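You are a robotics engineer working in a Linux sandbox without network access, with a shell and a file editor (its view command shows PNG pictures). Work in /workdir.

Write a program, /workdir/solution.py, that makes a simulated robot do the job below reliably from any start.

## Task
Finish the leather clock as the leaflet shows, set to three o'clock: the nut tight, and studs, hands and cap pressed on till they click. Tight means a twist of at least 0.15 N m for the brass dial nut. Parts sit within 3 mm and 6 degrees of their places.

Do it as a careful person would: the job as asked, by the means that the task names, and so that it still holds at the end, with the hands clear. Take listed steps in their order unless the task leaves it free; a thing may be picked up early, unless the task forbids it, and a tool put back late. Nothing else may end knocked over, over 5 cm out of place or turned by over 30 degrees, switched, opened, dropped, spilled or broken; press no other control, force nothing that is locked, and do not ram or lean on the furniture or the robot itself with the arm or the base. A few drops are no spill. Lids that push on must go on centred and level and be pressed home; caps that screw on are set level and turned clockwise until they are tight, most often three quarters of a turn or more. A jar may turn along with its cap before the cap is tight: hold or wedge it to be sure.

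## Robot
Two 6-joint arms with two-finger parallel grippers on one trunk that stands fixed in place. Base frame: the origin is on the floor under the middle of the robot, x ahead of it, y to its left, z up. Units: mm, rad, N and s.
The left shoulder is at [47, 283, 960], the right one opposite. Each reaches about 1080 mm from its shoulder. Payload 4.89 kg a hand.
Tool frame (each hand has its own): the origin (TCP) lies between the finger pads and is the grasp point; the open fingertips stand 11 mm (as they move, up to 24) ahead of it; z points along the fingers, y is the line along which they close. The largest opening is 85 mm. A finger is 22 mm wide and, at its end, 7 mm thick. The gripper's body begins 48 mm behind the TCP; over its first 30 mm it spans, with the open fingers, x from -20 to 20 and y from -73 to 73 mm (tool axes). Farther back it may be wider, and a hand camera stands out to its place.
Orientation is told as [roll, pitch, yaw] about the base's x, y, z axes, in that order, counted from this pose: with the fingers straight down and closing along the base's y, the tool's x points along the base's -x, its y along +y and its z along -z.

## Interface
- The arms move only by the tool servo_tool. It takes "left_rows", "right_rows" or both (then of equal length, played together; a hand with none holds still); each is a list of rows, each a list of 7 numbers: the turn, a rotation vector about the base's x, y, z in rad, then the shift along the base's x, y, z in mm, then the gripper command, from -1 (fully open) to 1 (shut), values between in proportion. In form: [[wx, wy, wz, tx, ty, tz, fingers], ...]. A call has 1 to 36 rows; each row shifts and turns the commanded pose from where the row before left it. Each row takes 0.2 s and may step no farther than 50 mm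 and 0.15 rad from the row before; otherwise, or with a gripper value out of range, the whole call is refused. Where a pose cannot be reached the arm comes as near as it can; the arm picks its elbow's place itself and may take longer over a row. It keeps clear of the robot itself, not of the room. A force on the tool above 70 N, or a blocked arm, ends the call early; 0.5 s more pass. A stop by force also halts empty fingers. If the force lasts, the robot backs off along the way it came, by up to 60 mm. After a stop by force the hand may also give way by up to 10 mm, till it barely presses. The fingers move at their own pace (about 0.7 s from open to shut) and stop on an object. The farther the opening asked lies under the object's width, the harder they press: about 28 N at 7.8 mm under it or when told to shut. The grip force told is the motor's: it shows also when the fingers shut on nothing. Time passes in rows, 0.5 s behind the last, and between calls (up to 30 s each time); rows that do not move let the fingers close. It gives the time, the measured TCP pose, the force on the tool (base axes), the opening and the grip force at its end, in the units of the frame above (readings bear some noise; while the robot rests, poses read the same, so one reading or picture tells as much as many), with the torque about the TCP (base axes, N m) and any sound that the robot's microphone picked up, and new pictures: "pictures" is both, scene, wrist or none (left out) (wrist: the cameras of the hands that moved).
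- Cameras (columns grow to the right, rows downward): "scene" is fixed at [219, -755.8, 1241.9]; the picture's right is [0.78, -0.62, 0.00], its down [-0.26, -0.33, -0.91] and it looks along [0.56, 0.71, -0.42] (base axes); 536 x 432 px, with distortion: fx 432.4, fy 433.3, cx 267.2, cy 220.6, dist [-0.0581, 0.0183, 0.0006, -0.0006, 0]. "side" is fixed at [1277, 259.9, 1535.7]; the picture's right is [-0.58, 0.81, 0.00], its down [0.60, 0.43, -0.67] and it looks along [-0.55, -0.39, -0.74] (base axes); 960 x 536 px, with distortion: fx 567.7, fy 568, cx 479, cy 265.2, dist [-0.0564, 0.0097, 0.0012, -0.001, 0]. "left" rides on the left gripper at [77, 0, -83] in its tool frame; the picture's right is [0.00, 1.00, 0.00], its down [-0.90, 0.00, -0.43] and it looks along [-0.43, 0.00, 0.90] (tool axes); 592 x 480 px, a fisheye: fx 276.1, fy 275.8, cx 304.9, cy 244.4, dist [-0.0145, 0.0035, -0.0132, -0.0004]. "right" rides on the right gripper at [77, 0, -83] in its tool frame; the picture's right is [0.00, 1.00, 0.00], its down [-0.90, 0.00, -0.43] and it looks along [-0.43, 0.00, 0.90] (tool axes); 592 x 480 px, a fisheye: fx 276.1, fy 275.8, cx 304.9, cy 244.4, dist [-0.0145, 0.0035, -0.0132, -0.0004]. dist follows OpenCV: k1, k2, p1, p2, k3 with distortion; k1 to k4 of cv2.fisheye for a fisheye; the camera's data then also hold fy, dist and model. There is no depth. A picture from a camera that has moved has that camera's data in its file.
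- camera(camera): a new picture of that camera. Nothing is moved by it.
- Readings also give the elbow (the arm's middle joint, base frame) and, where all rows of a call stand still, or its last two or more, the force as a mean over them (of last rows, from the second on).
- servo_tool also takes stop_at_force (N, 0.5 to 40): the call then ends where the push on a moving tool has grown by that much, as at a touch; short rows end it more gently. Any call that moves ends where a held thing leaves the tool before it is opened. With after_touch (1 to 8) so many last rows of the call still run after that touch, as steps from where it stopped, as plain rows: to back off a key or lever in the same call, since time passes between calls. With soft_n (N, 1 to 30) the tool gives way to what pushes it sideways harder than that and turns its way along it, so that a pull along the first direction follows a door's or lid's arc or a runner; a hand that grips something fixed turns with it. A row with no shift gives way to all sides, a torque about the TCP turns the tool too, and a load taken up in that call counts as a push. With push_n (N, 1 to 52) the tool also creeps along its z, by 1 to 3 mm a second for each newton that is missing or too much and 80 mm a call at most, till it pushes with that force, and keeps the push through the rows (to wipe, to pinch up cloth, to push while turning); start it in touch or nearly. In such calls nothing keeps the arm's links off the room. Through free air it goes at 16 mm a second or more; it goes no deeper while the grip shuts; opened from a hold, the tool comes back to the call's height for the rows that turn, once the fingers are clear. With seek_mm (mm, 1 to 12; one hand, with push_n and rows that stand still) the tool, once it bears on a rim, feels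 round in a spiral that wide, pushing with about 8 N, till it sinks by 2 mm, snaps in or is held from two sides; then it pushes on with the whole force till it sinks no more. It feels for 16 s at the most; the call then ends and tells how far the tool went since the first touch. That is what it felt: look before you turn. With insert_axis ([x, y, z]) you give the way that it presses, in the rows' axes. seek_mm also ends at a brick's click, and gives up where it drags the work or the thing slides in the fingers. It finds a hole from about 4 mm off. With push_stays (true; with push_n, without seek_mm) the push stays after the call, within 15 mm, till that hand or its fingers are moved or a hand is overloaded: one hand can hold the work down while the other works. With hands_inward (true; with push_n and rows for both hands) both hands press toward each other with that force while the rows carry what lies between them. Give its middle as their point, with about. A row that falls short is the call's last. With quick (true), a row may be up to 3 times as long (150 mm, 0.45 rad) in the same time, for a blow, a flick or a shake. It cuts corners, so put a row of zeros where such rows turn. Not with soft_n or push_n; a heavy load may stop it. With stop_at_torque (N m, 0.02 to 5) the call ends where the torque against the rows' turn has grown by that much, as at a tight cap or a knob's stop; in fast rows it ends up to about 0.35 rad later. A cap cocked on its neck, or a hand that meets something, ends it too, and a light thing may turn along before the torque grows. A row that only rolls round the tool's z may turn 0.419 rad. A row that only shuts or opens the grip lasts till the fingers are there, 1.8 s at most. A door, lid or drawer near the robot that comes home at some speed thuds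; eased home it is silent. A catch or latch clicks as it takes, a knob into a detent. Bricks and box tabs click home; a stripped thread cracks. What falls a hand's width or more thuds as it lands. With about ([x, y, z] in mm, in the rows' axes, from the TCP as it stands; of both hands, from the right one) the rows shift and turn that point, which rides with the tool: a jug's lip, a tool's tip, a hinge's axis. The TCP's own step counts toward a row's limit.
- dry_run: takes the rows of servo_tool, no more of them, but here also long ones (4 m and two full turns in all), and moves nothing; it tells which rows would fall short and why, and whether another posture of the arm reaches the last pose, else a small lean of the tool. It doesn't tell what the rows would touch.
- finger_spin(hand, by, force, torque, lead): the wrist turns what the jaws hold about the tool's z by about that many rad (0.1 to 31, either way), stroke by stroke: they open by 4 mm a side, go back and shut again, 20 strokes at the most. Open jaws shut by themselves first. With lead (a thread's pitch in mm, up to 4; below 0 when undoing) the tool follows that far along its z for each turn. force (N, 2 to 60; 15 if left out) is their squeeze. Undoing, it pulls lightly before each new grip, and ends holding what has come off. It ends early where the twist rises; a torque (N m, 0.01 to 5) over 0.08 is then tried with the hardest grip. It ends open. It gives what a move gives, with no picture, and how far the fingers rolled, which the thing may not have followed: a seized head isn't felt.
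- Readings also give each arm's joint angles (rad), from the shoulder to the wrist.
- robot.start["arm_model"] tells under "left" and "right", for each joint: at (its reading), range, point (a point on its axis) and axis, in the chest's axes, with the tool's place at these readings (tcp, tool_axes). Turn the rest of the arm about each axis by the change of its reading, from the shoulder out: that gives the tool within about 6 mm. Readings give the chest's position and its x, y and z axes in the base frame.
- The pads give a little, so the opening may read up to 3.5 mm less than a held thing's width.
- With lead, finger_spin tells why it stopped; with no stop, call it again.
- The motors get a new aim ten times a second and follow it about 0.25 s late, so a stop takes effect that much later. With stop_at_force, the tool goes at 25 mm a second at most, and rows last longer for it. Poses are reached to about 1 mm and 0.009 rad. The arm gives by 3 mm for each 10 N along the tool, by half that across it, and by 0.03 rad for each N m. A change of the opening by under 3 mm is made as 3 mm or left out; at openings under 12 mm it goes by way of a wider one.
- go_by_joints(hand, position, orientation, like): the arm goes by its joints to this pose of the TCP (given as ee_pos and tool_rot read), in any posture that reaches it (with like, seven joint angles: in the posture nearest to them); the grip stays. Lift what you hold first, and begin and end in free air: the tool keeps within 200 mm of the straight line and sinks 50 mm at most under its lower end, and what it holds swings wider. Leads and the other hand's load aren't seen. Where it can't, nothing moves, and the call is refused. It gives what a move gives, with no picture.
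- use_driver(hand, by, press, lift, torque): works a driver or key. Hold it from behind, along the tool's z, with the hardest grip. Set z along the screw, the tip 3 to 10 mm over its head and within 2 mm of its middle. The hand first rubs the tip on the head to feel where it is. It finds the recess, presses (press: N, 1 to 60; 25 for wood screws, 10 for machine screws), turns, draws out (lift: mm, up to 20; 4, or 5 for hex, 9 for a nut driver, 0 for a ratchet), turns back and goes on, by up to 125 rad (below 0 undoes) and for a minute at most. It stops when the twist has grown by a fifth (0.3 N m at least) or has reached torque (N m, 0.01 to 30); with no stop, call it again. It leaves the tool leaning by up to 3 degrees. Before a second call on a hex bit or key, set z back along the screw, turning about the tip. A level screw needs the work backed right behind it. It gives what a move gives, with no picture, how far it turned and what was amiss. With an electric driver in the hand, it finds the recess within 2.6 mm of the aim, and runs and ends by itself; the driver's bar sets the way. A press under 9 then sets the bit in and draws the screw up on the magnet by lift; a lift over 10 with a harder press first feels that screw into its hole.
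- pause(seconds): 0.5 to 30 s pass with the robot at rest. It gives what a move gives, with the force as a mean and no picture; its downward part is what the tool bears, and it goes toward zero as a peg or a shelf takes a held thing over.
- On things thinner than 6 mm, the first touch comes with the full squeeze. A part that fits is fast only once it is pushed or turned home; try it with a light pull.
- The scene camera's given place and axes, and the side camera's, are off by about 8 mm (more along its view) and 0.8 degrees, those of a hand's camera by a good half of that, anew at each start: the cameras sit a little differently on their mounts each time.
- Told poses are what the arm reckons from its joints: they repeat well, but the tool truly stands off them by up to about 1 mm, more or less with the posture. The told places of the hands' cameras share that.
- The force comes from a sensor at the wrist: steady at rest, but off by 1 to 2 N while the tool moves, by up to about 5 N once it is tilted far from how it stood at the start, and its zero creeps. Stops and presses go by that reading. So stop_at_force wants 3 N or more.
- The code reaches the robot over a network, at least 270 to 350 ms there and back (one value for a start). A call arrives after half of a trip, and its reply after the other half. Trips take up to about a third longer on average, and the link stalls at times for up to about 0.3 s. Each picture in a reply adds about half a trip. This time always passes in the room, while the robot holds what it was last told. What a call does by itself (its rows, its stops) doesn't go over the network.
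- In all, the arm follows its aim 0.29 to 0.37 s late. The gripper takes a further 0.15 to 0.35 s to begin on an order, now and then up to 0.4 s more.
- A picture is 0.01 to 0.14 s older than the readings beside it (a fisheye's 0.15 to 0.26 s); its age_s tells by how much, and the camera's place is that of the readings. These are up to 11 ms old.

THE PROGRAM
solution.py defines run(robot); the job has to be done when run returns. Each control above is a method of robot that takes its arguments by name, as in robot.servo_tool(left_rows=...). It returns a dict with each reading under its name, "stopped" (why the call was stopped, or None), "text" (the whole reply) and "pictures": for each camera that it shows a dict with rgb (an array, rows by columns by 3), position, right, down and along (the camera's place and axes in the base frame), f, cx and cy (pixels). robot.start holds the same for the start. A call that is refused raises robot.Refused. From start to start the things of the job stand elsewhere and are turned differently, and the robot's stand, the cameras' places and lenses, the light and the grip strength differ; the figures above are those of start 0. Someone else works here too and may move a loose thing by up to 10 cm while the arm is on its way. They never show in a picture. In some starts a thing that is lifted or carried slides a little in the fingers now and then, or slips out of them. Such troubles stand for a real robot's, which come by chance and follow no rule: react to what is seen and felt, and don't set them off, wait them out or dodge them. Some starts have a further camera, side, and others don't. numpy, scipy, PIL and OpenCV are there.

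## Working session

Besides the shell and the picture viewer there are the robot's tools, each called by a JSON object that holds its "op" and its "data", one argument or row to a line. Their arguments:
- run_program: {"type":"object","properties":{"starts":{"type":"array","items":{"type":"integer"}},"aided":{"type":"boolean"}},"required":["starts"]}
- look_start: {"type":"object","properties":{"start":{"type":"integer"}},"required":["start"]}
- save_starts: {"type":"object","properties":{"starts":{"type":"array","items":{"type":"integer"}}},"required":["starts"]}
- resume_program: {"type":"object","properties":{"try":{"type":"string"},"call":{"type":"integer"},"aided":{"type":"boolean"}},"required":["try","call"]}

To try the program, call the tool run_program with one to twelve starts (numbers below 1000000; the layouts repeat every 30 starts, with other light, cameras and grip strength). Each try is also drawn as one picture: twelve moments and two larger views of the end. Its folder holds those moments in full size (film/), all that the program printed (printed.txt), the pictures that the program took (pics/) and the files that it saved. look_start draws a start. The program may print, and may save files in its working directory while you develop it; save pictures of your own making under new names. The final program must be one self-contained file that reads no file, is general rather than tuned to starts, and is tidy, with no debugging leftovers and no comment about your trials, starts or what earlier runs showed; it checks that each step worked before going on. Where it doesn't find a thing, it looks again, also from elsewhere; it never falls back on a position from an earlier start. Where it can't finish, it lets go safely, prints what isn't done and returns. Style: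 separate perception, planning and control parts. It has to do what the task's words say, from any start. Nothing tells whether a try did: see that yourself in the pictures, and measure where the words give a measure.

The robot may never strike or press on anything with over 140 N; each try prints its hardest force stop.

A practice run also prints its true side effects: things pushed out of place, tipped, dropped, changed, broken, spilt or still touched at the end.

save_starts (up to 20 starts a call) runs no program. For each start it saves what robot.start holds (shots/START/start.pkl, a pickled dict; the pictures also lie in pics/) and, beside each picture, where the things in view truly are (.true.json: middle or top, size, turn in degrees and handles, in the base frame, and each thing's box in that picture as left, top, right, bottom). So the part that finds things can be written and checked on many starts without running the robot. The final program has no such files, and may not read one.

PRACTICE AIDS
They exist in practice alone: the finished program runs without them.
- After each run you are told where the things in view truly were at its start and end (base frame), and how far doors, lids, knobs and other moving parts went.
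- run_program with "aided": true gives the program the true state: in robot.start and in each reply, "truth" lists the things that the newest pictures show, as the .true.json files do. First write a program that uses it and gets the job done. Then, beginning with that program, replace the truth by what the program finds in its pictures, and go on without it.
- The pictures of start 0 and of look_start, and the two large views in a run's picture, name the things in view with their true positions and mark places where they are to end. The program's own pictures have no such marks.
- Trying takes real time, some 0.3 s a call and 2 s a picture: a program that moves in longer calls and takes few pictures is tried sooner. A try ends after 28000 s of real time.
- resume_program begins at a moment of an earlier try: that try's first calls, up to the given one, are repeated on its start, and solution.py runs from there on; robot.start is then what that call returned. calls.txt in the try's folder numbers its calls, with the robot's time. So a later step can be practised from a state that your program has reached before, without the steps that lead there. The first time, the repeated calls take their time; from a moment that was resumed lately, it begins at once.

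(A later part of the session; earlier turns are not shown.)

```bash
cd /workdir; cat src/c4_plan.py
```

```text
# ====================================================== Planning ======================================================

HOVER, CEILING, FLOOR_GAP, LEAST_ROOM = 45.0, 80.0, 1.2, 0.12
LOWEST_PITCH, SEAT_LEAN, BLADE_RAISED, ON_ITS_RIM = np.radians([19, 35, -48, 30])
WRIST_BALL = 62 * np.vstack([np.sin(a) * CIRCLE[::step] - np.cos(a) * UP
                             for a, step in ((0, 48), (0.5, 8), (1, 4), (1.5, 4))])


class Seat:
    """A part's place on the dial. It meets its hole or shaft `entry` mm above home and slides freely to `slack`."""

    def __init__(self, shape, place, entry, slack, turn_from_noon=0.0, press_opening=0.0, label=""):
        self.shape, self.entry, self.slack, self.press_opening = shape, entry, slack, press_opening
        self.pose, self.name = Pose(place, about(2, turn_from_noon)), shape.name + label


def stud_seat(shape, hour):
    return Seat(shape, HOLE_CIRCLE * heading(-hour * HOUR), 8, 1.8, label=f" at {hour} o'clock")


SEATS = ([stud_seat(TURQUOISE, 12)] + [stud_seat(PYRAMID, hour) for hour in (3, 6, 9)]
         + [stud_seat(ROUND, hour) for hour in range(1, 12) if hour % 3]
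         + [Seat(ROSETTE, 0 * UP, 16.5, 0, press_opening=20),
            Seat(NUT, 8 * UP, 8.5, 3, press_opening=14),
            Seat(HOUR_HAND, 17.5 * UP, 8.5, 1.5, turn_from_noon=-3 * HOUR, press_opening=8.5),
            Seat(MINUTE_HAND, 26.3 * UP, 8.2, 1.5, press_opening=6),
            Seat(CAP, 34.1 * UP, 5.9, 1)])


def like_turns(shape):
    """The turns about its own axis that leave a part looking the same."""
    count = 1 if shape.blade else 4 if shape.square else 24
    return about(2, np.arange(count) * 2 * np.pi / count)


@lru_cache(None)
def gripper_points(width):
    """Points on the fingers' ends, on their knuckles and on the gripper's body, ever farther apart."""
    shares = np.linspace(0, 1, 40)[:, None, None, None]
    points = np.vstack([(piece + shares * (piece[:, None] - piece)).reshape(-1, 3) for piece in gripper_pieces(width)])
    zones = np.digitize(fingertip(width) - points[:, 2], (25, 52))
    return [points[zones == zone][np.unique(np.round(points[zones == zone] / spacing), axis=0, return_index=True)[1]]
            for zone, spacing in enumerate((5, 8, 14))]


def placed(p, R, points):
    return np.swapaxes(R.astype(np.float32) @ points.T.astype(np.float32), -1, -2) + p[..., None, :].astype(np.float32)


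def gap_over(relief, points):
    return (points[..., 2] - relief.at(points)).min(-1)


def wrist_points(side, p, R, q):
    """Points on the undersides of the three wrist housings."""
    mirror = MIRROR if side == "left" else np.eye(3)
    pitch = (q[:, 1] + q[:, 2] - q[:, 3])[:, None]
    last = p - HAND_LENGTH * R[:, :, 2]
    middle = last - WRIST_LINK * (np.cos(pitch) * heading(q[:, 0]) @ mirror - np.sin(pitch) * UP)
    first = middle - SIDE_STEP * heading(q[:, 0] + np.pi / 2) @ mirror
    return np.concatenate([centre[:, None] + WRIST_BALL for centre in (last, middle, first)], 1)


class Space:
    """The room that is left for the arms."""
    BATCH = 2000

    def __init__(self, relief):
        self.relief = relief
        self.wide = Relief(cv2.dilate(relief.heights, np.ones((15, 15), np.uint8)))
        self.wider = Relief(cv2.dilate(relief.heights, np.ones((31, 31), np.uint8)))

    @cached_property
    def near(self):
        return {margin: self.relief.grown(margin) for margin in (1, 3, 5)}

    def headroom(self, side, p, R, points):
        """How far the tool's points and the wrist stay above things."""
        q, _ = joints_for(side, p, R)
        return np.minimum(gap_over(self.wide, placed(p, R, points)), gap_over(self.wider, wrist_points(side, p, R, q)))

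    def costs(self, side, p, R, width, opening):
        """How awkward tool poses are for closing or opening the fingers; infinite where they can't be taken."""
        if len(p) > self.BATCH:
            batches = [np.s_[first:first + self.BATCH] for first in range(0, len(p), self.BATCH)]
            return np.concatenate([self.costs(side, p[some], R[some], width, opening) for some in batches])
        cost = np.full(len(p), np.inf)
        tips = np.array([(x, y, fingertip(width)) for x in (-11, 11) for y in (-width / 2 - 7, width / 2 + 7)])
        at = np.nonzero((R[:, 2, 2] < -np.sin(LOWEST_PITCH)) & (np.abs(R[:, 2, 1]) < 0.62))[0]
        at = at[gap_over(self.relief, placed(p[at], R[at], tips)) > FLOOR_GAP]
        offsets = (0, -HOVER * R[at, :, 2], HOVER * UP)
        room = np.min([joints_for(side, p[at] + offset, R[at])[1] for offset in offsets], 0)
        at, room = at[room > LEAST_ROOM], room[room > LEAST_ROOM]
        ends, knuckles, body = gripper_points(round(opening))
        free = self.headroom(side, p[at], R[at], body[::5]) > 2
        at, room = at[free], room[free]
        ends = placed(p[at], R[at], np.vstack([ends, gripper_points(round(width))[0][::2]]))
        gaps = {margin: gap_over(relief, ends) for margin, relief in self.near.items()}
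        slant = np.arccos(np.minimum(-R[at, 2, 2], 1)) ** 2 + (R[at, 2, 1] / 0.25) ** 2
        tight = 0.4 * (gaps[5] < FLOOR_GAP) + 1.6 * (gaps[3] < FLOOR_GAP) + 0.5 * ramp(gaps[1], 2.5, FLOOR_GAP)
        cost[at] = ramp(room, 0.6, LEAST_ROOM) + 0.5 * slant + tight
        cost[at[gaps[1] < FLOOR_GAP]] = np.inf
        at = at[gaps[1] >= FLOOR_GAP]
        knuckles = placed(p[at], R[at], knuckles)
        clear = np.minimum(self.headroom(side, p[at], R[at], body), gap_over(self.near[3], knuckles))
        cost[at] += np.where(clear > 2, 0.5 * ramp(np.minimum(clear, gap_over(self.wide, knuckles)), 8, 2), np.inf)
        return cost


def sight_cost(R):
    """How badly the hand's camera sees what lies before the fingers, for being too low."""
    return np.where(R[..., 2, 0] < -0.5, np.inf, 1.5 * ramp(R[..., 2, 0], 0, -0.5) ** 2)


class Grips:
    """Ways to hold a part between the pads, as tool poses in the part's own frame."""

    def __init__(self, p, R, widths, costs):
        self.p, self.R, self.widths, self.own_costs = p, R, widths, costs
        self.leans = np.arccos(np.clip(-R[:, 2, 2], -1, 1))
        self.lowest = p[:, 2] + R[:, 2, 2] * fingertip(widths) - 11 * np.abs(R[:, 2, 0])

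    def __getitem__(self, index):
        return Pose(self.p[index], self.R[index])

    def only(self, which):
        return Grips(self.p[which], self.R[which], self.widths[which], self.own_costs[which])

    def costs(self, space, side, places, axes, play, lifts=0.0, blind=False):
        """Costs with a row for each pose of the part and a column for each grip; unless blind, the camera must see."""
        p = placed(places + np.zeros((len(axes), 3)), axes, self.p) + np.multiply.outer(lifts, UP)
        R = axes[:, None] @ self.R
        table = np.empty(p.shape[:2])
        for width in np.unique(self.widths):
            same = self.widths == width
            table[:, same] = space.costs(side, p[:, same].reshape(-1, 3), R[:, same].reshape(-1, 3, 3),
                                         width, width + 2 * play).reshape(len(axes), -1)
        return table if blind else table + sight_cost(R)


def single_grip(tool, width):
    return Grips(tool.p[None], tool.R[None], np.array([width]), np.zeros(1))


def pad_depths(p, R, width, points):
    """How far inside the pads' outline points lie, for each tool pose."""
    seen = (points - p[:, None]) @ R
    return np.minimum(11 - np.abs(seen[..., 0]), fingertip(width) - seen[..., 2])


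@lru_cache(None)
def true_grips(shape):
    """Grips on opposite walls, which leave the part in a known pose in the hand."""
    leans = np.radians(np.r_[-170:-40:10, -40:41:5, 50:181:10])
    spins = np.radians(np.arange(0, 360, 15)) if shape.blade else [0.0]
    depths, shifts = (-0.5, 1, 2, 3.2, 4.5, 6.5), (-8.5, -6, -3, 0, 3, 6, 8.5)
    lean, spin, depth, shift = (a.ravel() for a in np.meshgrid(leans, spins, depths, shifts))
    width = 2 * shape.radius
    R = about(2, spin) @ about(1, lean) @ DOWNWARD
    p = np.mean(shape.wall) * UP - R[:, :, 0] * shift[:, None] - R[:, :, 2] * (fingertip(width) - depth)[:, None]
    wall = level_grid(np.linspace(-6, 6, 5) * shape.square, [0], 0) + np.linspace(*shape.wall, 9)[:, None] * UP
    hold = np.clip(pad_depths(p, R, width, wall.reshape(-1, 3)), 0, 5).mean(1)
    return Grips(p, R, np.full(len(p), width), 2.5 * ramp(hold, 3.2, 1) ** 2 + np.abs(shift) / 30).only(hold > 1.1)


def rough_grips(part, space, side, rng):
    """Grips across any two sides of a part as it lies, also by the pads' edges: good enough to carry it aside."""
    spin, lean, roll, depth, shift = rng.uniform((0, -0.9, -0.3, -3, -17), (2 * np.pi, 0.9, 0.3, 6, 17), (30000, 5)).T
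    R, shape = about(2, spin) @ about(0, roll) @ about(1, lean) @ DOWNWARD, part.shape
    p = part.middle - R[:, :, 0] * shift[:, None] + R[:, :, 2] * (depth - fingertip(0))[:, None]
    likely = np.nonzero(np.isfinite(sight_cost(R)) & (joints_for(side, p, R)[1] > LEAST_ROOM))[0]
    edges = np.array([(x, y * (shape.radius + 5), fingertip(0) - back)
                      for x in (-11, 11) for y in (-1, 1) for back in range(0, 36, 4)])
    likely = likely[gap_over(space.near[1], placed(p[likely], R[likely], edges)) > 0][:1200]
    R, depth, shift = part.pose.R.T @ R[likely], depth[likely], shift[likely]
    body = (shape.marks[shape.marks[:, 0] <= shape.radius + 0.5] - shape.middle).astype(np.float32)
    x, y, z = (R[:, :, axis].astype(np.float32) @ body.T for axis in range(3))
    inside = np.minimum(11 - np.abs(x + np.float32(shift[:, None])), np.float32(depth[:, None]) - z)
    surely, maybe = (np.array([np.where(inside > margin, out, -99).max(1) for out in (y, -y)])
                     for margin in (1.2, -1.3))
    slope, share = (maybe - surely).max(0) / 2.5, (inside > 0).mean(1)
    touches = [ramp(out - most[:, None], -1.2, 0) * (inside > 1.2) + np.float32(1e-9)
               for out, most in zip((y, -y), surely)]
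    one, other = (touch @ body / touch.sum(1, keepdims=True) for touch in touches)
    skew = np.linalg.norm(np.cross(unit(one - other), R[:, :, 1]), axis=1)
    widths = np.clip(2 * np.ceil(maybe.sum(0) / 2 - 0.2), 0, 80)
    p = shape.middle + np.einsum("nij,nj->ni", R, np.c_[-shift, (maybe[0] - maybe[1]) / 2, depth - fingertip(widths)])
    costs = 3 * skew + 4 * slope + 2.5 * ramp(share, 0.65, 0.15) ** 2
    return Grips(p, R, widths, costs).only((share > 0.15) & (slope < 0.7) & (skew < 0.7) & (surely.sum(0) > 7))


class Move:
    """One carry: which hand takes a part how, and where it sets it down (nowhere, if it goes to its seat).

    `cost` counts the whole way to the seat, `risk` the taking alone. With `pull`, it is only dragged that far."""

    def __init__(self, cost, risk=np.inf, side=None, taken=None, grip=None, width=0.0, play=0.0, rest=None, pull=None):
        self.cost, self.risk, self.side, self.taken, self.grip = cost, risk, side, taken, grip
        self.width, self.opening, self.rest, self.pull = width, width + 2 * play, rest, pull


def cheapest(moves):
    return min(moves, key=lambda move: move.cost, default=Move(np.inf))


def seat_poses(space, side, seat, dial, grips):
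    """The ways round that a part may be seated, their costs for each grip, and how far above home each lets go."""
    gaps = np.maximum(seat.slack, 1.7 - grips.lowest)
    home = dial.pose @ seat.pose
    axes = home.R @ like_turns(seat.shape)
    usable = (grips.leans < (0.05 if seat.shape is NUT else SEAT_LEAN + 0.01)) & (gaps < seat.entry - 3.2)
    table = np.full((len(axes), len(gaps)), np.inf)
    if usable.any():
        lifts = gaps[usable] + 2 * (seat.shape is NUT)
        table[:, usable] = grips.only(usable).costs(space, side, home.p, axes, 3, lifts)
    return axes, table + 1.5 * ramp(seat.entry - gaps, 6, 3.2) + 1.5 * grips.leans ** 2, gaps


class Planner:
    """Chooses the next carry of a part toward its seat."""
    PLAY, DETOUR = 4.0, 1.5

    def __init__(self, scene, part, seat, chance=0.0, likely_side=None):
        self.scene, self.part, self.seat, self.shape, self.chance = scene, part, seat, part.shape, chance
        self.space = Space(scene.obstacles(part))
        self.rng = np.random.default_rng()
        self.seating, self.taking = {}, {}
        self.bother = {side: 0.6 * (likely_side not in (None, side)) for side in SIDES}
        self.open_space = Space(scene.obstacles(part, blade=False)) if self.shape.blade else self.space
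        self.flips = about(2, np.array([0.0] if self.shape.blade else [0, np.pi]))
        self.spots = self.free_spots()

    def free_spots(self):
        """Bare places on the mat, with room around them."""
        bench, part = self.scene.bench, self.part
        spots = bench.pose.apply(level_grid(np.arange(30, 320, 15), np.arange(-330, 331, 15), 0).reshape(-1, 3))
        bare = np.abs(self.open_space.relief.heights - bench.level) < 0.5
        low = (self.open_space.relief.heights < bench.level + 0.5).astype(np.uint8)
        room = cv2.distanceTransform(low, cv2.DIST_L2, 3)
        cells = self.space.relief.cells(spots)
        local = bench.pose.inverse().apply(spots)
        off_label = (local[:, 0] > LABEL[1] + 20) | (np.abs(local[:, 1]) > LABEL[3] + 20)
        usable = bare[cells] & (room[cells] > self.shape.radius + 18) & off_label
        worth = np.minimum(room[cells], 70) - 0.15 * local[:, 0] - 0.02 * np.linalg.norm(spots - part.middle, axis=1)
        chosen = []
        for order, count in ((np.argsort(-worth[usable]), 7), (np.argsort(self.exposure(spots[usable])), 9)):
            for spot in spots[usable][order]:
                if len(chosen) < count and all(np.linalg.norm(spot - other) > 70 for other in chosen):
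                    chosen.append(spot)
        return np.array(chosen)

    def exposure(self, places):
        """How much a carry to these places risks, by its length and by ending near the table's edge."""
        return (0.0015 * np.linalg.norm(places - self.part.middle, axis=-1)
                + 0.6 * ramp(places[..., 0] - self.scene.bench.table_edge, 130, 50))

    def upright_axes(self):
        """The part's axes, turned about its own axis so that y is level where its shape allows."""
        axes = self.part.pose.R
        return frame(axes[:, 2], -UP) if len(like_turns(self.shape)) > 4 and self.part.tilt > 0.03 else axes

    def take(self, side, play):
        """The grips by which a hand can take the part, with the cost of each and the part's axes that go with it."""
        if (side, play) not in self.taking:
            grips, axes = true_grips(self.shape), self.upright_axes() @ like_turns(self.shape)
            table = grips.costs(self.space, side, self.part.pose.p, axes, play) + grips.own_costs
            table += 0.6 * (self.PLAY - play) + self.bother[side] + self.chance * self.rng.random(table.shape)
            usable = np.isfinite(table.min(0))
            self.taking[side, play] = grips.only(usable), table.min(0)[usable], axes[table.argmin(0)[usable]]
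        return self.taking[side, play]

    def straight_to_seat(self, side, play):
< truncated lines 275-286 >
...s[:, 2] @ self.shape.points.T).min(1)
        places = (self.spots[:, None] - axes @ self.shape.middle * [1, 1, 0] + heights[:, None] * UP).reshape(-1, 3)
        axes = np.tile(axes, (len(self.spots), 1, 1))
        points = placed(places, axes, self.shape.points[::3])
        clear = (gap_over(self.open_space.wide, points) > 0) & (self.scene.bench.beyond_mat(points).max(1) == 0)
        return places[clear], axes[clear]

    def seating_grips(self, side):
        """The good grips by which a hand can seat the part, with the cost of each."""
        if side not in self.seating:
            grips = true_grips(self.shape)
            across = (np.abs(grips.R[:, 1, 1]) > 0.99) | (self.shape.blade is None)
            grips = grips.only((grips.own_costs < 1.5) & across)
            costs = seat_poses(self.open_space, side, self.seat, self.scene.dial, grips)[1].min(0) + grips.own_costs
            self.seating[side] = grips.only(np.isfinite(costs)), costs[np.isfinite(costs)]
        return self.seating[side]

    def onward_costs(self, places, axes):
        """What it would cost to take the part from each of these poses to its seat."""
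        costs = np.full(len(axes), np.inf)
        for side in SIDES:
            grips, seating = self.seating_grips(side)
            if not len(seating):
                continue
            for flip in self.flips:
                taking = grips.costs(self.open_space, side, places, axes @ flip, self.PLAY)
                costs = np.minimum(costs, (taking + seating).min(1))
        return costs

    def set_down(self, side, play, places, axes, further):
        """The best carry to one of these poses, given what each would cost further on."""
        grips, costs, taken = self.take(side, play)
        further = further + self.exposure(places)
        keep = np.argsort(further)[:16]
        keep = keep[np.isfinite(further[keep])]
        if not len(costs) or not len(keep):
            return Move(np.inf)
        places, further = (np.repeat(some[keep], len(self.flips), 0) for some in (places, further))
        axes = (axes[keep, None] @ self.flips).reshape(-1, 3, 3)
        ranked = np.argsort(costs)
        kinds = np.round(grips.R[ranked].reshape(-1, 9)[:, [2, 5, 8]], 2)
        few = np.concatenate([ranked[(kinds == kind).all(1)][:2 if self.shape.blade else 14]
                              for kind in np.unique(kinds, axis=0)])
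        tips = places[:, 2:] + axes[:, 2] @ (grips.p + grips.R[:, :, 2] * fingertip(grips.widths)[:, None])[few].T
        drops = np.clip(self.scene.bench.level + 2 - tips + 11 * np.abs(axes[:, 2] @ grips.R[few, :, 0].T), 0, 4)
        letting_go = grips.only(few).costs(self.open_space, side, places, axes, self.PLAY, drops, blind=True)
        table = costs[few] + 0.5 * (letting_go + drops) + further[:, None]
        row, column = np.unravel_index(table.argmin(), table.shape)
        best = few[column]
        return Move(table.min(), costs[best], side, Pose(self.part.pose.p, taken[best]), grips[best],
                    grips.widths[best], play, Pose(places[row] + drops[row, column] * UP, axes[row]))

    def by_way_of_rest(self, play):
        """A carry to a pose from which the part can go to its seat or falls upright; else to one nearer upright."""
        if not any(len(self.take(side, play)[1]) for side in SIDES):
            return Move(np.inf)
        moves = []
        on_back, on_side = self.part.tilt > 2.2, 0.8 < self.part.tilt < 2.2
        if on_back if self.shape.blade else on_side and not self.shape.pin:
            places, axes = self.rest_poses(BLADE_RAISED if self.shape.blade else ON_ITS_RIM)
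            further = self.DETOUR + self.rng.random(len(places))
            moves += [self.set_down(side, play, places, axes, further) for side in SIDES]
        for tilt in self.shape.rests:
            places, axes = self.rest_poses(tilt)
            further = self.onward_costs(places, axes) + self.DETOUR + 1.2 * (tilt == 0 and self.shape.pin > 0)
            if tilt < self.part.tilt - 0.3:
                further = np.minimum(further, 9 + tilt)
            moves += [self.set_down(side, play, places, axes, further + self.chance * self.rng.random(len(further)))
                      for side in SIDES]
        return cheapest(moves)

    def put_aside(self, side, grips, costs, play):
        """The best carry to a free spot as the part lies, turned about the vertical at most."""
        few, pose = np.argsort(costs)[:20], self.part.pose
        if not np.isfinite(costs).any() or not len(self.spots):
            return Move(np.inf)
        axes = np.tile(about(2, np.arange(6) * np.pi / 3) @ pose.R, (len(self.spots), 1, 1))
        height = 2 + pose.p[2] - self.part.points[:, 2].min()
        places = np.repeat(self.spots, 6, 0) - axes @ self.shape.middle * [1, 1, 0] + height * UP
        table = 0.3 * grips.only(few).costs(self.open_space, side, places, axes, play, blind=True) + costs[few]
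        table += 3 * self.exposure(places)[:, None]
        table += 5 * (np.linalg.norm(places - self.part.middle, axis=1, keepdims=True) < 60) * (self.seat is not None)
        table[gap_over(self.open_space.wide, placed(places, axes, self.shape.points[::3])) < 0] = np.inf
        row, column = np.unravel_index(table.argmin(), table.shape)
        best = few[column]
        return Move(table.min(), costs[best], side, pose, grips[best], grips.widths[best], play,
                    Pose(places[row], axes[row]))

    def roughly_aside(self, play):
        """A carry by any grip, out of a tight place to a free spot."""
        moves, pose = [], self.part.pose
        for side in SIDES * 9:
            grips = rough_grips(self.part, self.space, side, self.rng)
            costs = grips.costs(self.space, side, pose.p, pose.R[None], play)[0] + grips.own_costs
            costs += 0.6 * (self.PLAY - play) + self.bother[side] + self.chance * self.rng.random(len(costs))
            moves.append(self.put_aside(side, grips, costs, play))
            if len(moves) > 3 and cheapest(moves).risk < 2.5:
                break
        return cheapest(moves)

    def drag(self, count=20000):
        """A short pull with shut fingertips on the part's top, toward where it has more room."""
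        points, relief = self.part.points, self.open_space.relief
        top = points[points[:, 2] > points[:, 2].max() - 0.6].mean(0)
        room = cv2.distanceTransform((relief.heights < points[:, 2].min() + 3).astype(np.uint8), cv2.DIST_L2, 5)
        way, length, spin, lean, roll, x, y = self.rng.uniform(
            (0, 7, 0, 0, -0.15, -10, -4), (2 * np.pi, 11, 2 * np.pi, 0.55, 0.15, 10, 4), (count, 7)).T
        pulls = length[:, None] * heading(way)
        on_way = room[relief.cells(self.part.middle + np.linspace(0, 1, 5)[:, None, None] * pulls)]
        usable = ((on_way.min(0) > on_way[0] - 1)
                  & (self.part.middle[0] + pulls[:, 0] > self.scene.bench.table_edge + 20))
        R = about(2, spin) @ about(0, roll) @ about(1, -lean) @ DOWNWARD
        x = np.where(lean < 0.1, x, 11 + np.minimum(x / 3, self.shape.radius * np.sin(lean) / 2))
        p = top - np.einsum("nij,nj->ni", R, np.c_[x, y, np.full(count, fingertip(0))])
        R = R @ about(2, np.pi * (np.arange(count) % 2))
        own = (sight_cost(R) + np.abs(y) / 4 + 0.3 * np.maximum(x - 10, 0) + 0.05 * length
               + 0.25 * np.maximum(30 - on_way[-1], 0))
        p, R, pulls, own = (some[usable] for some in (p, R, pulls, own))
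        moves = []
        for side in SIDES if len(p) else ():
            first, last = (self.open_space.costs(side, p + shift, R, 0, 0) for shift in (0, pulls))
            costs = (first + last) / 2 + own + self.bother[side]
            best = costs.argmin()
            touch = self.part.pose.inverse() @ Pose(p[best], R[best])
            moves.append(Move(costs[best], 0, side, self.part.pose, touch, pull=pulls[best]))
        return cheapest(moves)

    def topple(self):
        """A sideways push with shut fingertips that lays a clock hand from its edge onto its back."""
        axes = self.part.pose.R
        if not self.shape.blade or abs(axes[2, 1]) < 0.8:
            return Move(np.inf)
        way = -unit(axes[:, 2] * [1, 1, 0])
        R = frame(-UP, np.cross(UP, way)) @ about(2, np.array([0, np.pi]))
        p = np.tile(self.part.middle + (self.shape.radius + 0.5 + fingertip(0)) * UP - 15 * way, (2, 1))
        touches = [self.part.pose.inverse() @ Pose(*pose) for pose in zip(p, R)]
        costs = {side: self.space.costs(side, p - 5 * UP, R, 0, 0) + self.bother[side] for side in SIDES}
        return cheapest([Move(cost, 0, side, self.part.pose, touch, pull=16 * way)
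                         for side in SIDES for touch, cost in zip(touches, costs[side])])

    def onward(self, play):
        best = cheapest([self.straight_to_seat(side, play) for side in SIDES])
        return best if best.cost < 3.3 else cheapest([best, self.by_way_of_rest(play)])

    def next_move(self):
        """The first of these ways that is easy enough, else the least risky: onward, just aside, or a drag."""
        ways = ((self.topple, 1.5 * self.chance),
                (lambda: self.onward(self.PLAY), 0), (lambda: self.onward(self.PLAY / 2), 0),
                (lambda: self.roughly_aside(self.PLAY), 1), (lambda: self.roughly_aside(self.PLAY / 2), 1),
                (self.drag, 8 + self.chance * self.rng.normal()))
        tried = []
        for way, handicap in ways:
            move = way()
            if np.isfinite(move.cost):
                tried.append((move.risk + handicap, len(tried), move))
                if min(tried)[0] < 3.5:
                    break
        return min(tried)[2] if tried else None


def plan_seating(scene, seat, side, start, grip):
    """The held part's axes on the dial that suit the arm best, and how far above home it is let go; or None."""
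    dial, grips = scene.dial, single_grip(grip, 2 * seat.shape.radius)
    axes, costs, gaps = seat_poses(Space(scene.obstacles()), side, seat, dial, grips)
    joints = joints_for(side, (dial.pose @ seat.pose).p + axes @ grip.p, axes @ grip.R)[0]
    costs = costs[:, 0] + 0.15 * np.abs(joints - joints_for(side, start.p, start.R)[0]).max(1)
    return (dial.pose.R.T @ axes[costs.argmin()], gaps[0]) if np.isfinite(costs.min()) else None


def plan_turning(dial, seat, side, height, turned, by):
    """The tool's pose on the dial for holding a part on the shaft from above and turning it by some angle."""
    def room(on_dial):
        tool = dial.pose @ on_dial
        return joints_for(side, tool.p, about(2, by / 2) @ tool.R)[1]

    above = (fingertip(2 * seat.shape.radius) + height + 3) * UP
    return max((seat.pose @ Pose(above, about(2, turned + flip) @ DOWNWARD) for flip in (0, np.pi)), key=room)


def plan_press(scene, seat, likely_side):
    """Which hand presses a part home with its fingertips, astride the shaft if need be, and its pose on the dial."""
    relief, dial = scene.obstacles(), scene.dial
    if not seat.shape.pin:
        relief.heights[relief.cells(dial.centre + level_grid(range(-5, 6), range(-5, 6), 0))] -= SHAFT_HEIGHT
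    space, most = Space(relief), 28 if seat.shape.pin else 8
    spin, lean = (np.radians(a.ravel()) for a in np.meshgrid(np.arange(0, 360, 15), np.arange(-most, most + 1, 4)))
    R, home = about(2, spin) @ about(1, lean) @ DOWNWARD, dial.pose @ seat.pose
    crown = seat.shape.points[seat.shape.points[:, 0] <= seat.shape.radius] @ home.R.T
    height = (R[:, :, 2] @ crown.T / R[:, 2:, 2]).max(1)
    p = (home.p + height[:, None] * UP - R[:, :, 2] * fingertip(seat.press_opening)
         + R[:, :, 1] * 3.5 * seat.shape.square)
    costs = np.array([space.costs(side, p + 2 * UP, R, seat.press_opening, seat.press_opening) + 12 * lean ** 2
                      + 0.5 * (side != likely_side) + 0.1 * np.abs(joints_for(side, p, R)[0][:, 5]) for side in SIDES])
    side, best = np.unravel_index(costs.argmin(), costs.shape)
    return (SIDES[side], dial.pose.inverse() @ Pose(p[best], R[best])) if np.isfinite(costs.min()) else None


class Guess:
    """Where a hole may lie around its reckoned place, given the places where it was not."""

    def __init__(self, spread, capture):
        self.places, self.capture = level_grid(np.arange(-7, 7.1, 0.25), np.arange(-7, 7.1, 0.25), 0), capture
        self.odds = (1 + (self.places ** 2).sum(-1) / spread ** 2 / 3) ** -2.5

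    def likeliest(self):
        return self.places.reshape(-1, 3)[blur(self.odds, 2 * self.capture).argmax()]

    def rule_out(self, place):
        self.odds *= 1 - 0.93 * np.exp(-(np.linalg.norm((self.places - place)[..., :2], axis=-1) / self.capture) ** 4)


def route(side, start, goal, space, points, low=False):
    """Tool poses that lead up, across and to above a goal, with the wrist's joints turning evenly on the way.

    A low route follows the ground as closely as the space allows."""
    first, last = (joints_for(side, pose.p, pose.R)[0] for pose in (start, goal))
    length = np.linalg.norm(goal.p - start.p)
    count = int(np.ceil(max(np.abs(last - first).max() / 0.12, length / (10 if low else 40), 1)))
    shares = np.linspace(0, 1, count + 1)[:, None]
    p, R = start.p + shares * (goal.p - start.p), tool_axes_for(side, first + shares * (last - first))
    p[1:-1, 2] -= 200 * low
    inward = (MIRROR @ BASE if side == "left" else BASE) - p
    for _ in range(40):
        p[:, 2] += np.maximum(-space.headroom(side, p, R, points), 0)
        short = joints_for(side, p, R)[0][:, 2] < 0.14
        if not short.any():
            break
        p[short] += 4 * unit(inward[short] * [1, 1, 0])
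    if low:
        p[:, 2] = maximum_filter1d(p[:, 2], 3)
    return [Pose(*pose) for pose in zip(p, R)]


def viewpoint(side, start, eyes, eye_costs, target, space, spin=None):
    """A tool pose that puts the camera at one of the eyes with the target in good view, or None."""
    angles = np.meshgrid(np.arange(0, 360, 15), (-16, -6, 4, 12, 20), (-30, -15, 0, 15, 30))
    turns, nods, rolls = (np.radians(a.ravel()) for a in angles)
    R = frame((target - eyes)[:, None], -heading(turns)) @ (about(1, nods) @ about(0, rolls))
    p = eyes[:, None] - R @ CAMERA_MOUNT.p
    q, room = joints_for(side, p, R)
    now = joints_for(side, start.p, start.R)[0]
    motion = 0.5 * np.abs(q - now).max(-1) if spin is None else 3 * np.abs(q[..., 5] - spin)
    cost = (np.reshape(eye_costs, (-1, 1)) + ((nods - 0.15) / 0.3) ** 2 + (rolls / 0.5) ** 2 + motion).ravel()
    order = np.argsort(cost)
    order = order[room.ravel()[order] > 0.15][:4000]
    points = np.vstack(gripper_points(85))[::3]
    for first in range(0, len(order), 200):
        batch = order[first:first + 200]
        free = batch[space.headroom(side, p.reshape(-1, 3)[batch], R.reshape(-1, 3, 3)[batch], points) > 0]
        if len(free):
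            return Pose(p.reshape(-1, 3)[free[0]], R.reshape(-1, 3, 3)[free[0]])
    return None
```

```bash
cd /workdir; sed -n 270,290p src/c4_plan.py; cat src/f_task.py
```

```text
            usable = np.isfinite(table.min(0))
            self.taking[side, play] = grips.only(usable), table.min(0)[usable], axes[table.argmin(0)[usable]]
        return self.taking[side, play]

    def straight_to_seat(self, side, play):
        grips, costs, axes = self.take(side, play)
        if not len(costs) or np.abs(self.shape.rests - self.part.tilt).min() > 0.03:
            return Move(np.inf)
        whole = costs + seat_poses(self.open_space, side, self.seat, self.scene.dial, grips)[1].min(0)
        best = whole.argmin()
        return Move(whole[best], costs[best], side, Pose(self.part.pose.p, axes[best]), grips[best],
                    grips.widths[best], play)

    def rest_poses(self, tilt):
        """The part's places and axes as it would rest at the free spots, where that leaves it clear of everything."""
        axes = about(2, np.arange(12) * HOUR) @ about(1, tilt)
        heights = 0.6 - (axes[:, 2] @ self.shape.points.T).min(1)
        places = (self.spots[:, None] - axes @ self.shape.middle * [1, 1, 0] + heights[:, None] * UP).reshape(-1, 3)
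        axes = np.tile(axes, (len(self.spots), 1, 1))
        points = placed(places, axes, self.shape.points[::3])
        clear = (gap_over(self.open_space.wide, points) > 0) & (self.scene.bench.beyond_mat(points).max(1) == 0)


# ================================================= Task: assembling ===================================================

class Clockmaker:
    """Puts the clock together, part by part."""
    ROUNDS, SETBACKS, SEARCHES, NUT_TORQUE = 45, 16, 6, 0.22

    def __init__(self, robot):
        self.arms = Arms(robot)
        self.lookout = Lookout(self.arms)
        self.to_do = list(SEATS)
        self.at_seat, self.lost_near = False, None

    @property
    def scene(self):
        return self.lookout.scene

    def home(self, seat):
        return self.scene.dial.pose @ seat.pose

    def work(self):
        self.lookout.get_to_know()
        while self.to_do:
            self.install(self.to_do[0])
            self.to_do.pop(0)
        for seat in SEATS:
            if seat.shape.blade and abs(self.lookout.pointing(seat)) > np.radians(6):
                self.to_do.append(seat)
                raise Stuck(f"the {seat.name} has been turned since it was set")

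    def install(self, seat):
        """Gets a part into its seat and fast, whatever happens on the way."""
        self.at_seat, troubled, setbacks, searches = False, False, 0, 0
        for attempt in range(self.ROUNDS):
            try:
                if troubled:
                    self.recover(seat)
                    troubled = False
                if not self.at_seat:
                    searches += self.make_sure_of(seat.shape, searches)
                    self.advance(seat, min(0.6 * setbacks + 0.3 * max(attempt - 4, 0), 2.5))
                if self.at_seat and self.fasten(seat):
                    self.scene.dial.fitted.append((seat.shape, seat.pose))
                    return
                if self.at_seat:
                    self.at_seat, self.lost_near = False, self.home(seat).p
            except (Mishap, ValueError) as mishap:
                print(f"{seat.name}: {mishap}; trying again")
                troubled, setbacks = True, setbacks + 1
            if setbacks > self.SETBACKS or searches > self.SEARCHES:
                break
        raise Stuck(f"the {seat.name} could not be put on")

    def recover(self, seat):
        """Empties the hands, makes sure of the dial and finds out whether the part has got into its seat."""
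        for hand in self.arms.hands.values():
            if hand.load and hand.width > 4:
                self.put_away(hand)
            elif hand.load:
                self.lost_near, hand.load = hand.pose.p, None
        self.lookout.find_dial()
        if self.at_seat and self.sits_in(seat):
            self.lost_near = None
        else:
            self.at_seat = False

    def sits_in(self, seat):
        """Feels whether a part is in a seat; one that is only perched on the shaft is taken off again."""
        height = self.push_on(seat, 6)
        if height is not None and height < (seat.slack + 1.7 if seat.shape.pin else seat.entry - 2.3):
            return True
        if height is not None and not seat.shape.pin:
            self.take_off(seat, height)
        elif height is not None or self.lost_near is None:
            self.lost_near = self.home(seat).p
        return False

    def make_sure_of(self, shape, thoroughness):
        """Looks for a part gone astray, and everywhere if none of its kind is at hand; says if it came to that."""
        if self.lost_near is not None:
            self.lookout.search_near(shape, self.lost_near)
            self.lost_near = None
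        if any(part.shape is shape for part in self.scene.loose):
            return False
        self.lookout.search(shape, thoroughness)
        return True

    def choose(self, seat, chance):
        """The part of the right kind that is surest and nearest; first of all, one that has fallen on the dial."""
        hand, bench = self.arms.hands[self.arms.active], self.scene.bench

        def bother(part):
            way = np.linalg.norm(part.middle - hand.pose.p) + 3 * bench.beyond_mat(part.middle)
            doubt = 300 * ramp(part.fill, 0.6, 0.2) + 200 * part.failed_grips
            return way + doubt - 500 * self.scene.dial.carries(part) + 300 * chance * self.lookout.rng.random()

        return min((part for part in self.scene.loose if part.shape is seat.shape), default=None, key=bother)

    def advance(self, seat, chance):
        """Makes the next carry toward a seat."""
        part, lookout = self.choose(seat, chance), self.lookout
        if part is None:
            return
        if part.empty_grips > 2:
            lookout.disbelieve(part)
            return
        move = Planner(self.scene, part, seat, chance).next_move()
        side = move.side if move else "left" if part.middle[1] > 0 else "right"
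        for _ in range(2):
            views = lookout.inspect(side, part)
            if views is None:
                lookout.disbelieve(part)
                self.lost_near = part.middle if part.sure else None
                return
            if stands_at(part, self.home(seat)):
                self.scene.loose.remove(part)
                self.at_seat = True
                return
            move = Planner(self.scene, part, seat, chance, side).next_move()
            if move is None:
                raise Mishap("no hand can get at it")
            if move.side == side:
                break
            side = move.side
        hand = self.arms.hands[move.side]
        if move.pull is not None:
            self.drag(hand, part, move)
            return
        self.take(hand, part, move, views)
        if move.rest:
            self.set_down(hand, move.rest)
        else:
            self.insert(hand, seat)

    def hover(self, hand, move):
        tool = move.taken @ move.grip
        hand.opening = move.opening
        self.arms.travel(hand.side, tool.shifted(-HOVER * tool.R[:, 2]))

    def take(self, hand, part, move, views):
        self.hover(hand, move)
        taken = move.taken.shifted(self.lookout.last_look(hand, part, views))
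        tool = taken @ move.grip
        near = tool.shifted(-20 * tool.R[:, 2])
        if hand.follow([near], 5, 1, stop_at_force=8):
            hand.settle(near, 0.6, 1)
            hand.follow([tool], 3, 1, stop_at_force=5)
        if np.linalg.norm(hand.pose.p - tool.p) > 2.5:
            part.failed_grips += 1
            hand.follow([tool.shifted(-HOVER * tool.R[:, 2])], 10)
            raise Mishap("the fingers met something")
        hand.grip(0)
        if not self.grips_well(hand.width, part, move):
            part.failed_grips += 1
            part.empty_grips += hand.width < 5
            hand.grip(move.opening)
            hand.rise(HOVER, 10)
            raise Mishap("the fingers did not close on it as they should")
        held = hand.pose.inverse() @ taken
        held.R = move.grip.R.T
        held.p[1] = move.grip.inverse().p[1]
        hand.load = Part(part.shape, held)
        self.scene.loose.remove(part)

    def grips_well(self, width, part, move):
        """Whether the opening fits the part; for a carry aside it only must not have caught something else too."""
        excess = width - move.width
        if move.rest:
            return width > 5 and (excess < 0.9 or not self.scene.beside_clutter(part))
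        return -2.5 < excess < (0.9 if part.shape.pin or part.shape is CAP else 2.5)

    def drag(self, hand, part, move):
        self.hover(hand, move)
        hand.look()
        tool = move.taken @ move.grip
        hand.follow([tool.shifted(4 * UP)], 4, 1, stop_at_force=6)
        hand.follow([tool.shifted(-3.5 * UP)], 0.8, 1, stop_at_force=3)
        hand.follow([Pose(hand.pose.p + move.pull - 2 * UP, tool.R)], 2, 2, stop_at_force=15)
        hand.rise(20, 4)
        part.pose = part.pose.shifted(move.pull / 2)

    def set_down(self, hand, rest):
        tool, shape = rest @ hand.load.pose.inverse(), hand.load.shape
        self.arms.travel(hand.side, tool.shifted(10 * UP))
        hand.follow([tool.shifted(-0.8 * UP)], 1.8, 1, stop_at_force=4)
        hand.let_go()
        hand.rise(25, 8)
        fall = rest.apply(shape.points)[:, 2].min() - self.scene.bench.level
        self.scene.loose.append(Part(shape, rest.shifted(-fall * UP), trust=0.15))

    def put_away(self, hand):
        """Lays what the hand holds on a free spot."""
        planner = Planner(self.scene, Part(hand.load.shape, hand.pose @ hand.load.pose), None)
        grips = single_grip(hand.load.pose.inverse(), hand.width)
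        move = planner.put_aside(hand.side, grips, np.zeros(1), planner.PLAY)
        if np.isinf(move.cost):
            raise Stuck("there is no room to put a part down")
        self.set_down(hand, move.rest)

    def insert(self, hand, seat):
        """Carries the held part over its seat, lowers it in and lets go."""
        shape, dial, grip = seat.shape, self.scene.dial, hand.load.pose.inverse()
        start = 2.5 + (seat.entry if shape.pin else SHAFT_HEIGHT - seat.pose.p[2])
        self.at_seat = True
        for _ in range(4):
            planned = plan_seating(self.scene, seat, hand.side, hand.pose, grip)
            if planned is None:
                raise Mishap("the hand can't bring it there as it holds it")
            on_dial, gap = planned
            tool = Pose(self.home(seat).p, dial.pose.R @ on_dial) @ grip
            self.arms.travel(hand.side, tool.shifted(start * UP - 32 * tool.R[:, 2]))
            view = self.lookout.check_dial(hand)
            if view:
                break
        else:
            raise Mishap("the dial can't be made out from above the seat")
        place = self.home(seat).p
        home = Pose(find_hole(view, place) if shape.pin else place, dial.pose.R @ on_dial) @ grip
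        self.feel_in(hand, home, seat, start, gap)
        if shape is not NUT:
            hand.let_go(3)
            hand.rise(start + 10, 8)

    def feel_in(self, hand, home, seat, start, gap):
        """Lowers a part till it is well in; where it bears on something, lifts it and tries beside."""
        guess, height = Guess(0.8, 1.0 if seat.shape.pin else 0.7), start
        for _ in range(20):
            aside = guess.likeliest()
            above = home.shifted(aside + height * UP)
            if hand.follow([above], 5, 1, stop_at_force=10):
                hand.settle(above)
            elif hand.pose.p[2] > above.p[2] + 2:
                hand.rise(20, 8)
                raise Mishap("something is in its way")
            hand.follow([home.shifted(aside + gap * UP)], 1.2 if seat.shape.pin else 2, 2, stop_at_force=4)
            reached = hand.pose.p - home.p
            if reached[2] < max(seat.entry - 2.3, gap + 0.9):
                break
            guess.rule_out(reached)
            height = min(reached[2] + 2.5, start + 4)
            hand.rise(2.5)
        else:
            hand.rise(start + 10, 8)
            raise Mishap("it would not go in")
        if not seat.shape.pin and seat.shape is not NUT and reached[2] > gap + 1:
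            hand.follow([home.shifted(aside + (gap - 3) * UP)], 1.2, 1, stop_at_force=9)
            hand.follow([hand.pose])

    def fasten(self, seat):
        """Makes a seated part fast; says whether it was found there."""
        if seat.shape is NUT:
            return self.tighten(seat)
        if seat.shape.blade or seat.shape is ROSETTE:
            self.align(seat)
        return self.press(seat)

    def over_dial(self, side, on_dial, opening):
        """Brings a hand over a pose that is given on the dial, and gives that pose as the hand then sees it."""
        hand, dial = self.arms.hands[side], self.scene.dial
        hand.opening = opening
        tool = dial.pose @ on_dial
        self.arms.travel(side, tool.shifted(max(35, dial.centre[2] + SHAFT_HEIGHT + 36 - tool.p[2]) * UP))
        return dial.pose @ on_dial if self.lookout.check_dial(hand) else None

    def push_on(self, seat, force):
        """Pushes on a seated part with the fingertips; gives how far above home it stays, or None if it is missed."""
        for _ in range(3):
            planned = plan_press(self.scene, seat, self.arms.active)
            if planned is None:
                raise Mishap("no hand can press it")
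            hand, tool = self.arms.hands[planned[0]], self.over_dial(*planned, seat.press_opening)
            if tool:
                break
        else:
            raise Mishap("the dial can't be made out from above the seat")
        if hand.follow([tool.shifted(8 * UP)], 4, 1, stop_at_force=min(force, 8)):
            hand.settle(tool.shifted(8 * UP), 0.6, 1)
        hand.follow([tool.shifted(-(3 + force / 1.2) * UP)], 1.3, 1, stop_at_force=force)
        height = hand.pose.p[2] - tool.p[2]
        if hand.width > seat.press_opening + 3:
            hand.let_go()
        hand.rise(15, 6)
        return height if height > -4 else None

    def press(self, seat):
        """Presses a part down till it clicks; says whether it was there to be pressed."""
        for force in (6, 10, 16, 22) if seat.shape is ROSETTE else (22, 26, 32, 40):
            clicks = self.arms.clicks
            height = self.push_on(seat, force)
            clicked = self.arms.clicks > clicks
            if seat.shape.pin and (height is None or not clicked and not self.lookout.shows_in(seat)):
                return False
            if height is None:
                raise Mishap("the fingertips missed it")
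            if height < 2.2 and (clicked or force > 22 or seat.shape is ROSETTE):
                return True
            if height > seat.entry - 2.3:
                break
        if not seat.shape.pin:
            self.take_off(seat, height)
        raise Mishap("it did not go home")

    def take_off(self, seat, height):
        turned = self.lookout.pointing(seat) if seat.shape.blade else 0
        hand = self.grip_on_shaft(seat, height, turned, 0)
        if hand.width < seat.shape.radius:
            hand.let_go()
        else:
            hand.load = Part(seat.shape, hand.pose.inverse() @ self.home(seat) @ Pose(height * UP, about(2, turned)))
        hand.rise(SHAFT_HEIGHT, 3)
        if hand.load:
            self.put_away(hand)

    def grip_on_shaft(self, seat, height, turned, by):
        """Shuts the fingers from above on a part on the shaft, ready to turn it by some angle; gives the hand."""
        hand = self.arms.hands[self.arms.active]
        on_dial = plan_turning(self.scene.dial, seat, hand.side, height, turned, by)
        tool = self.over_dial(hand.side, on_dial, 2 * seat.shape.radius + 9)
        if not tool or not hand.follow([tool], 3, 1, stop_at_force=6):
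            raise Mishap("the fingers could not get round it")
        hand.grip(0)
        return hand

    def tighten(self, seat):
        """Turns the nut down till it is tight, then feels whether it is all the way down; says if it was there."""
        hand, tight = self.arms.hands[self.arms.active], False
        for _ in range(4):
            if not hand.load:
                height = self.push_on(seat, 6)
                if height is None or tight and height < 2.2:
                    return height is not None
                hand = self.grip_on_shaft(seat, height, 0, 0)
            if tight:
                hand.spin(by=-2, force=45, lead=-NUT_PITCH)
            for _ in range(4):
                hand.spin(by=12, force=30, torque=self.NUT_TORQUE, lead=NUT_PITCH)
                tight = "torque" in (hand.stopped or "")
                if tight:
                    break
            hand.rise(45, 10)
            self.lookout.find_dial()
        raise Mishap("it did not get tight")

    def align(self, seat):
        """Checks how a part on the shaft is turned while it is still loose, and turns it where it is off."""
        for tolerance in np.radians([1.8, 2.3, 3, 4]):
            error = self.lookout.pointing(seat)
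            if abs(error) < tolerance:
                return
            hand = self.grip_on_shaft(seat, seat.slack / 2, error, -error)
            if hand.width > seat.shape.radius:
                turns = about(2, -error * np.linspace(0.1, 1, 10))
                hand.follow([Pose(hand.pose.p, R) for R in turns @ hand.pose.R], rest=1)
            hand.let_go()
            hand.rise(40, 10)

    def leave(self):
        """Empties the hands and takes them away from the bench."""
        for side, hand in self.arms.hands.items():
            try:
                if hand.load and hand.width > 4:
                    self.put_away(hand)
            except (Mishap, Stuck):
                if hand.width > 4:
                    hand.follow([hand.pose.shifted(-150 * UP)], 4, stop_at_force=4)
                hand.let_go()
            hand.load = None
            try:
                self.arms.park(side)
            except Mishap:
                hand.rise(60, 10)


def run(robot):
    maker = Clockmaker(robot)
    try:
        maker.work()
    except Exception as trouble:
        print(f"Giving up: {trouble}. Not done: {', '.join(seat.name for seat in maker.to_do)}.")
    else:
        print("The clock is finished and set to three o'clock.")
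    finally:
        maker.leave()
```

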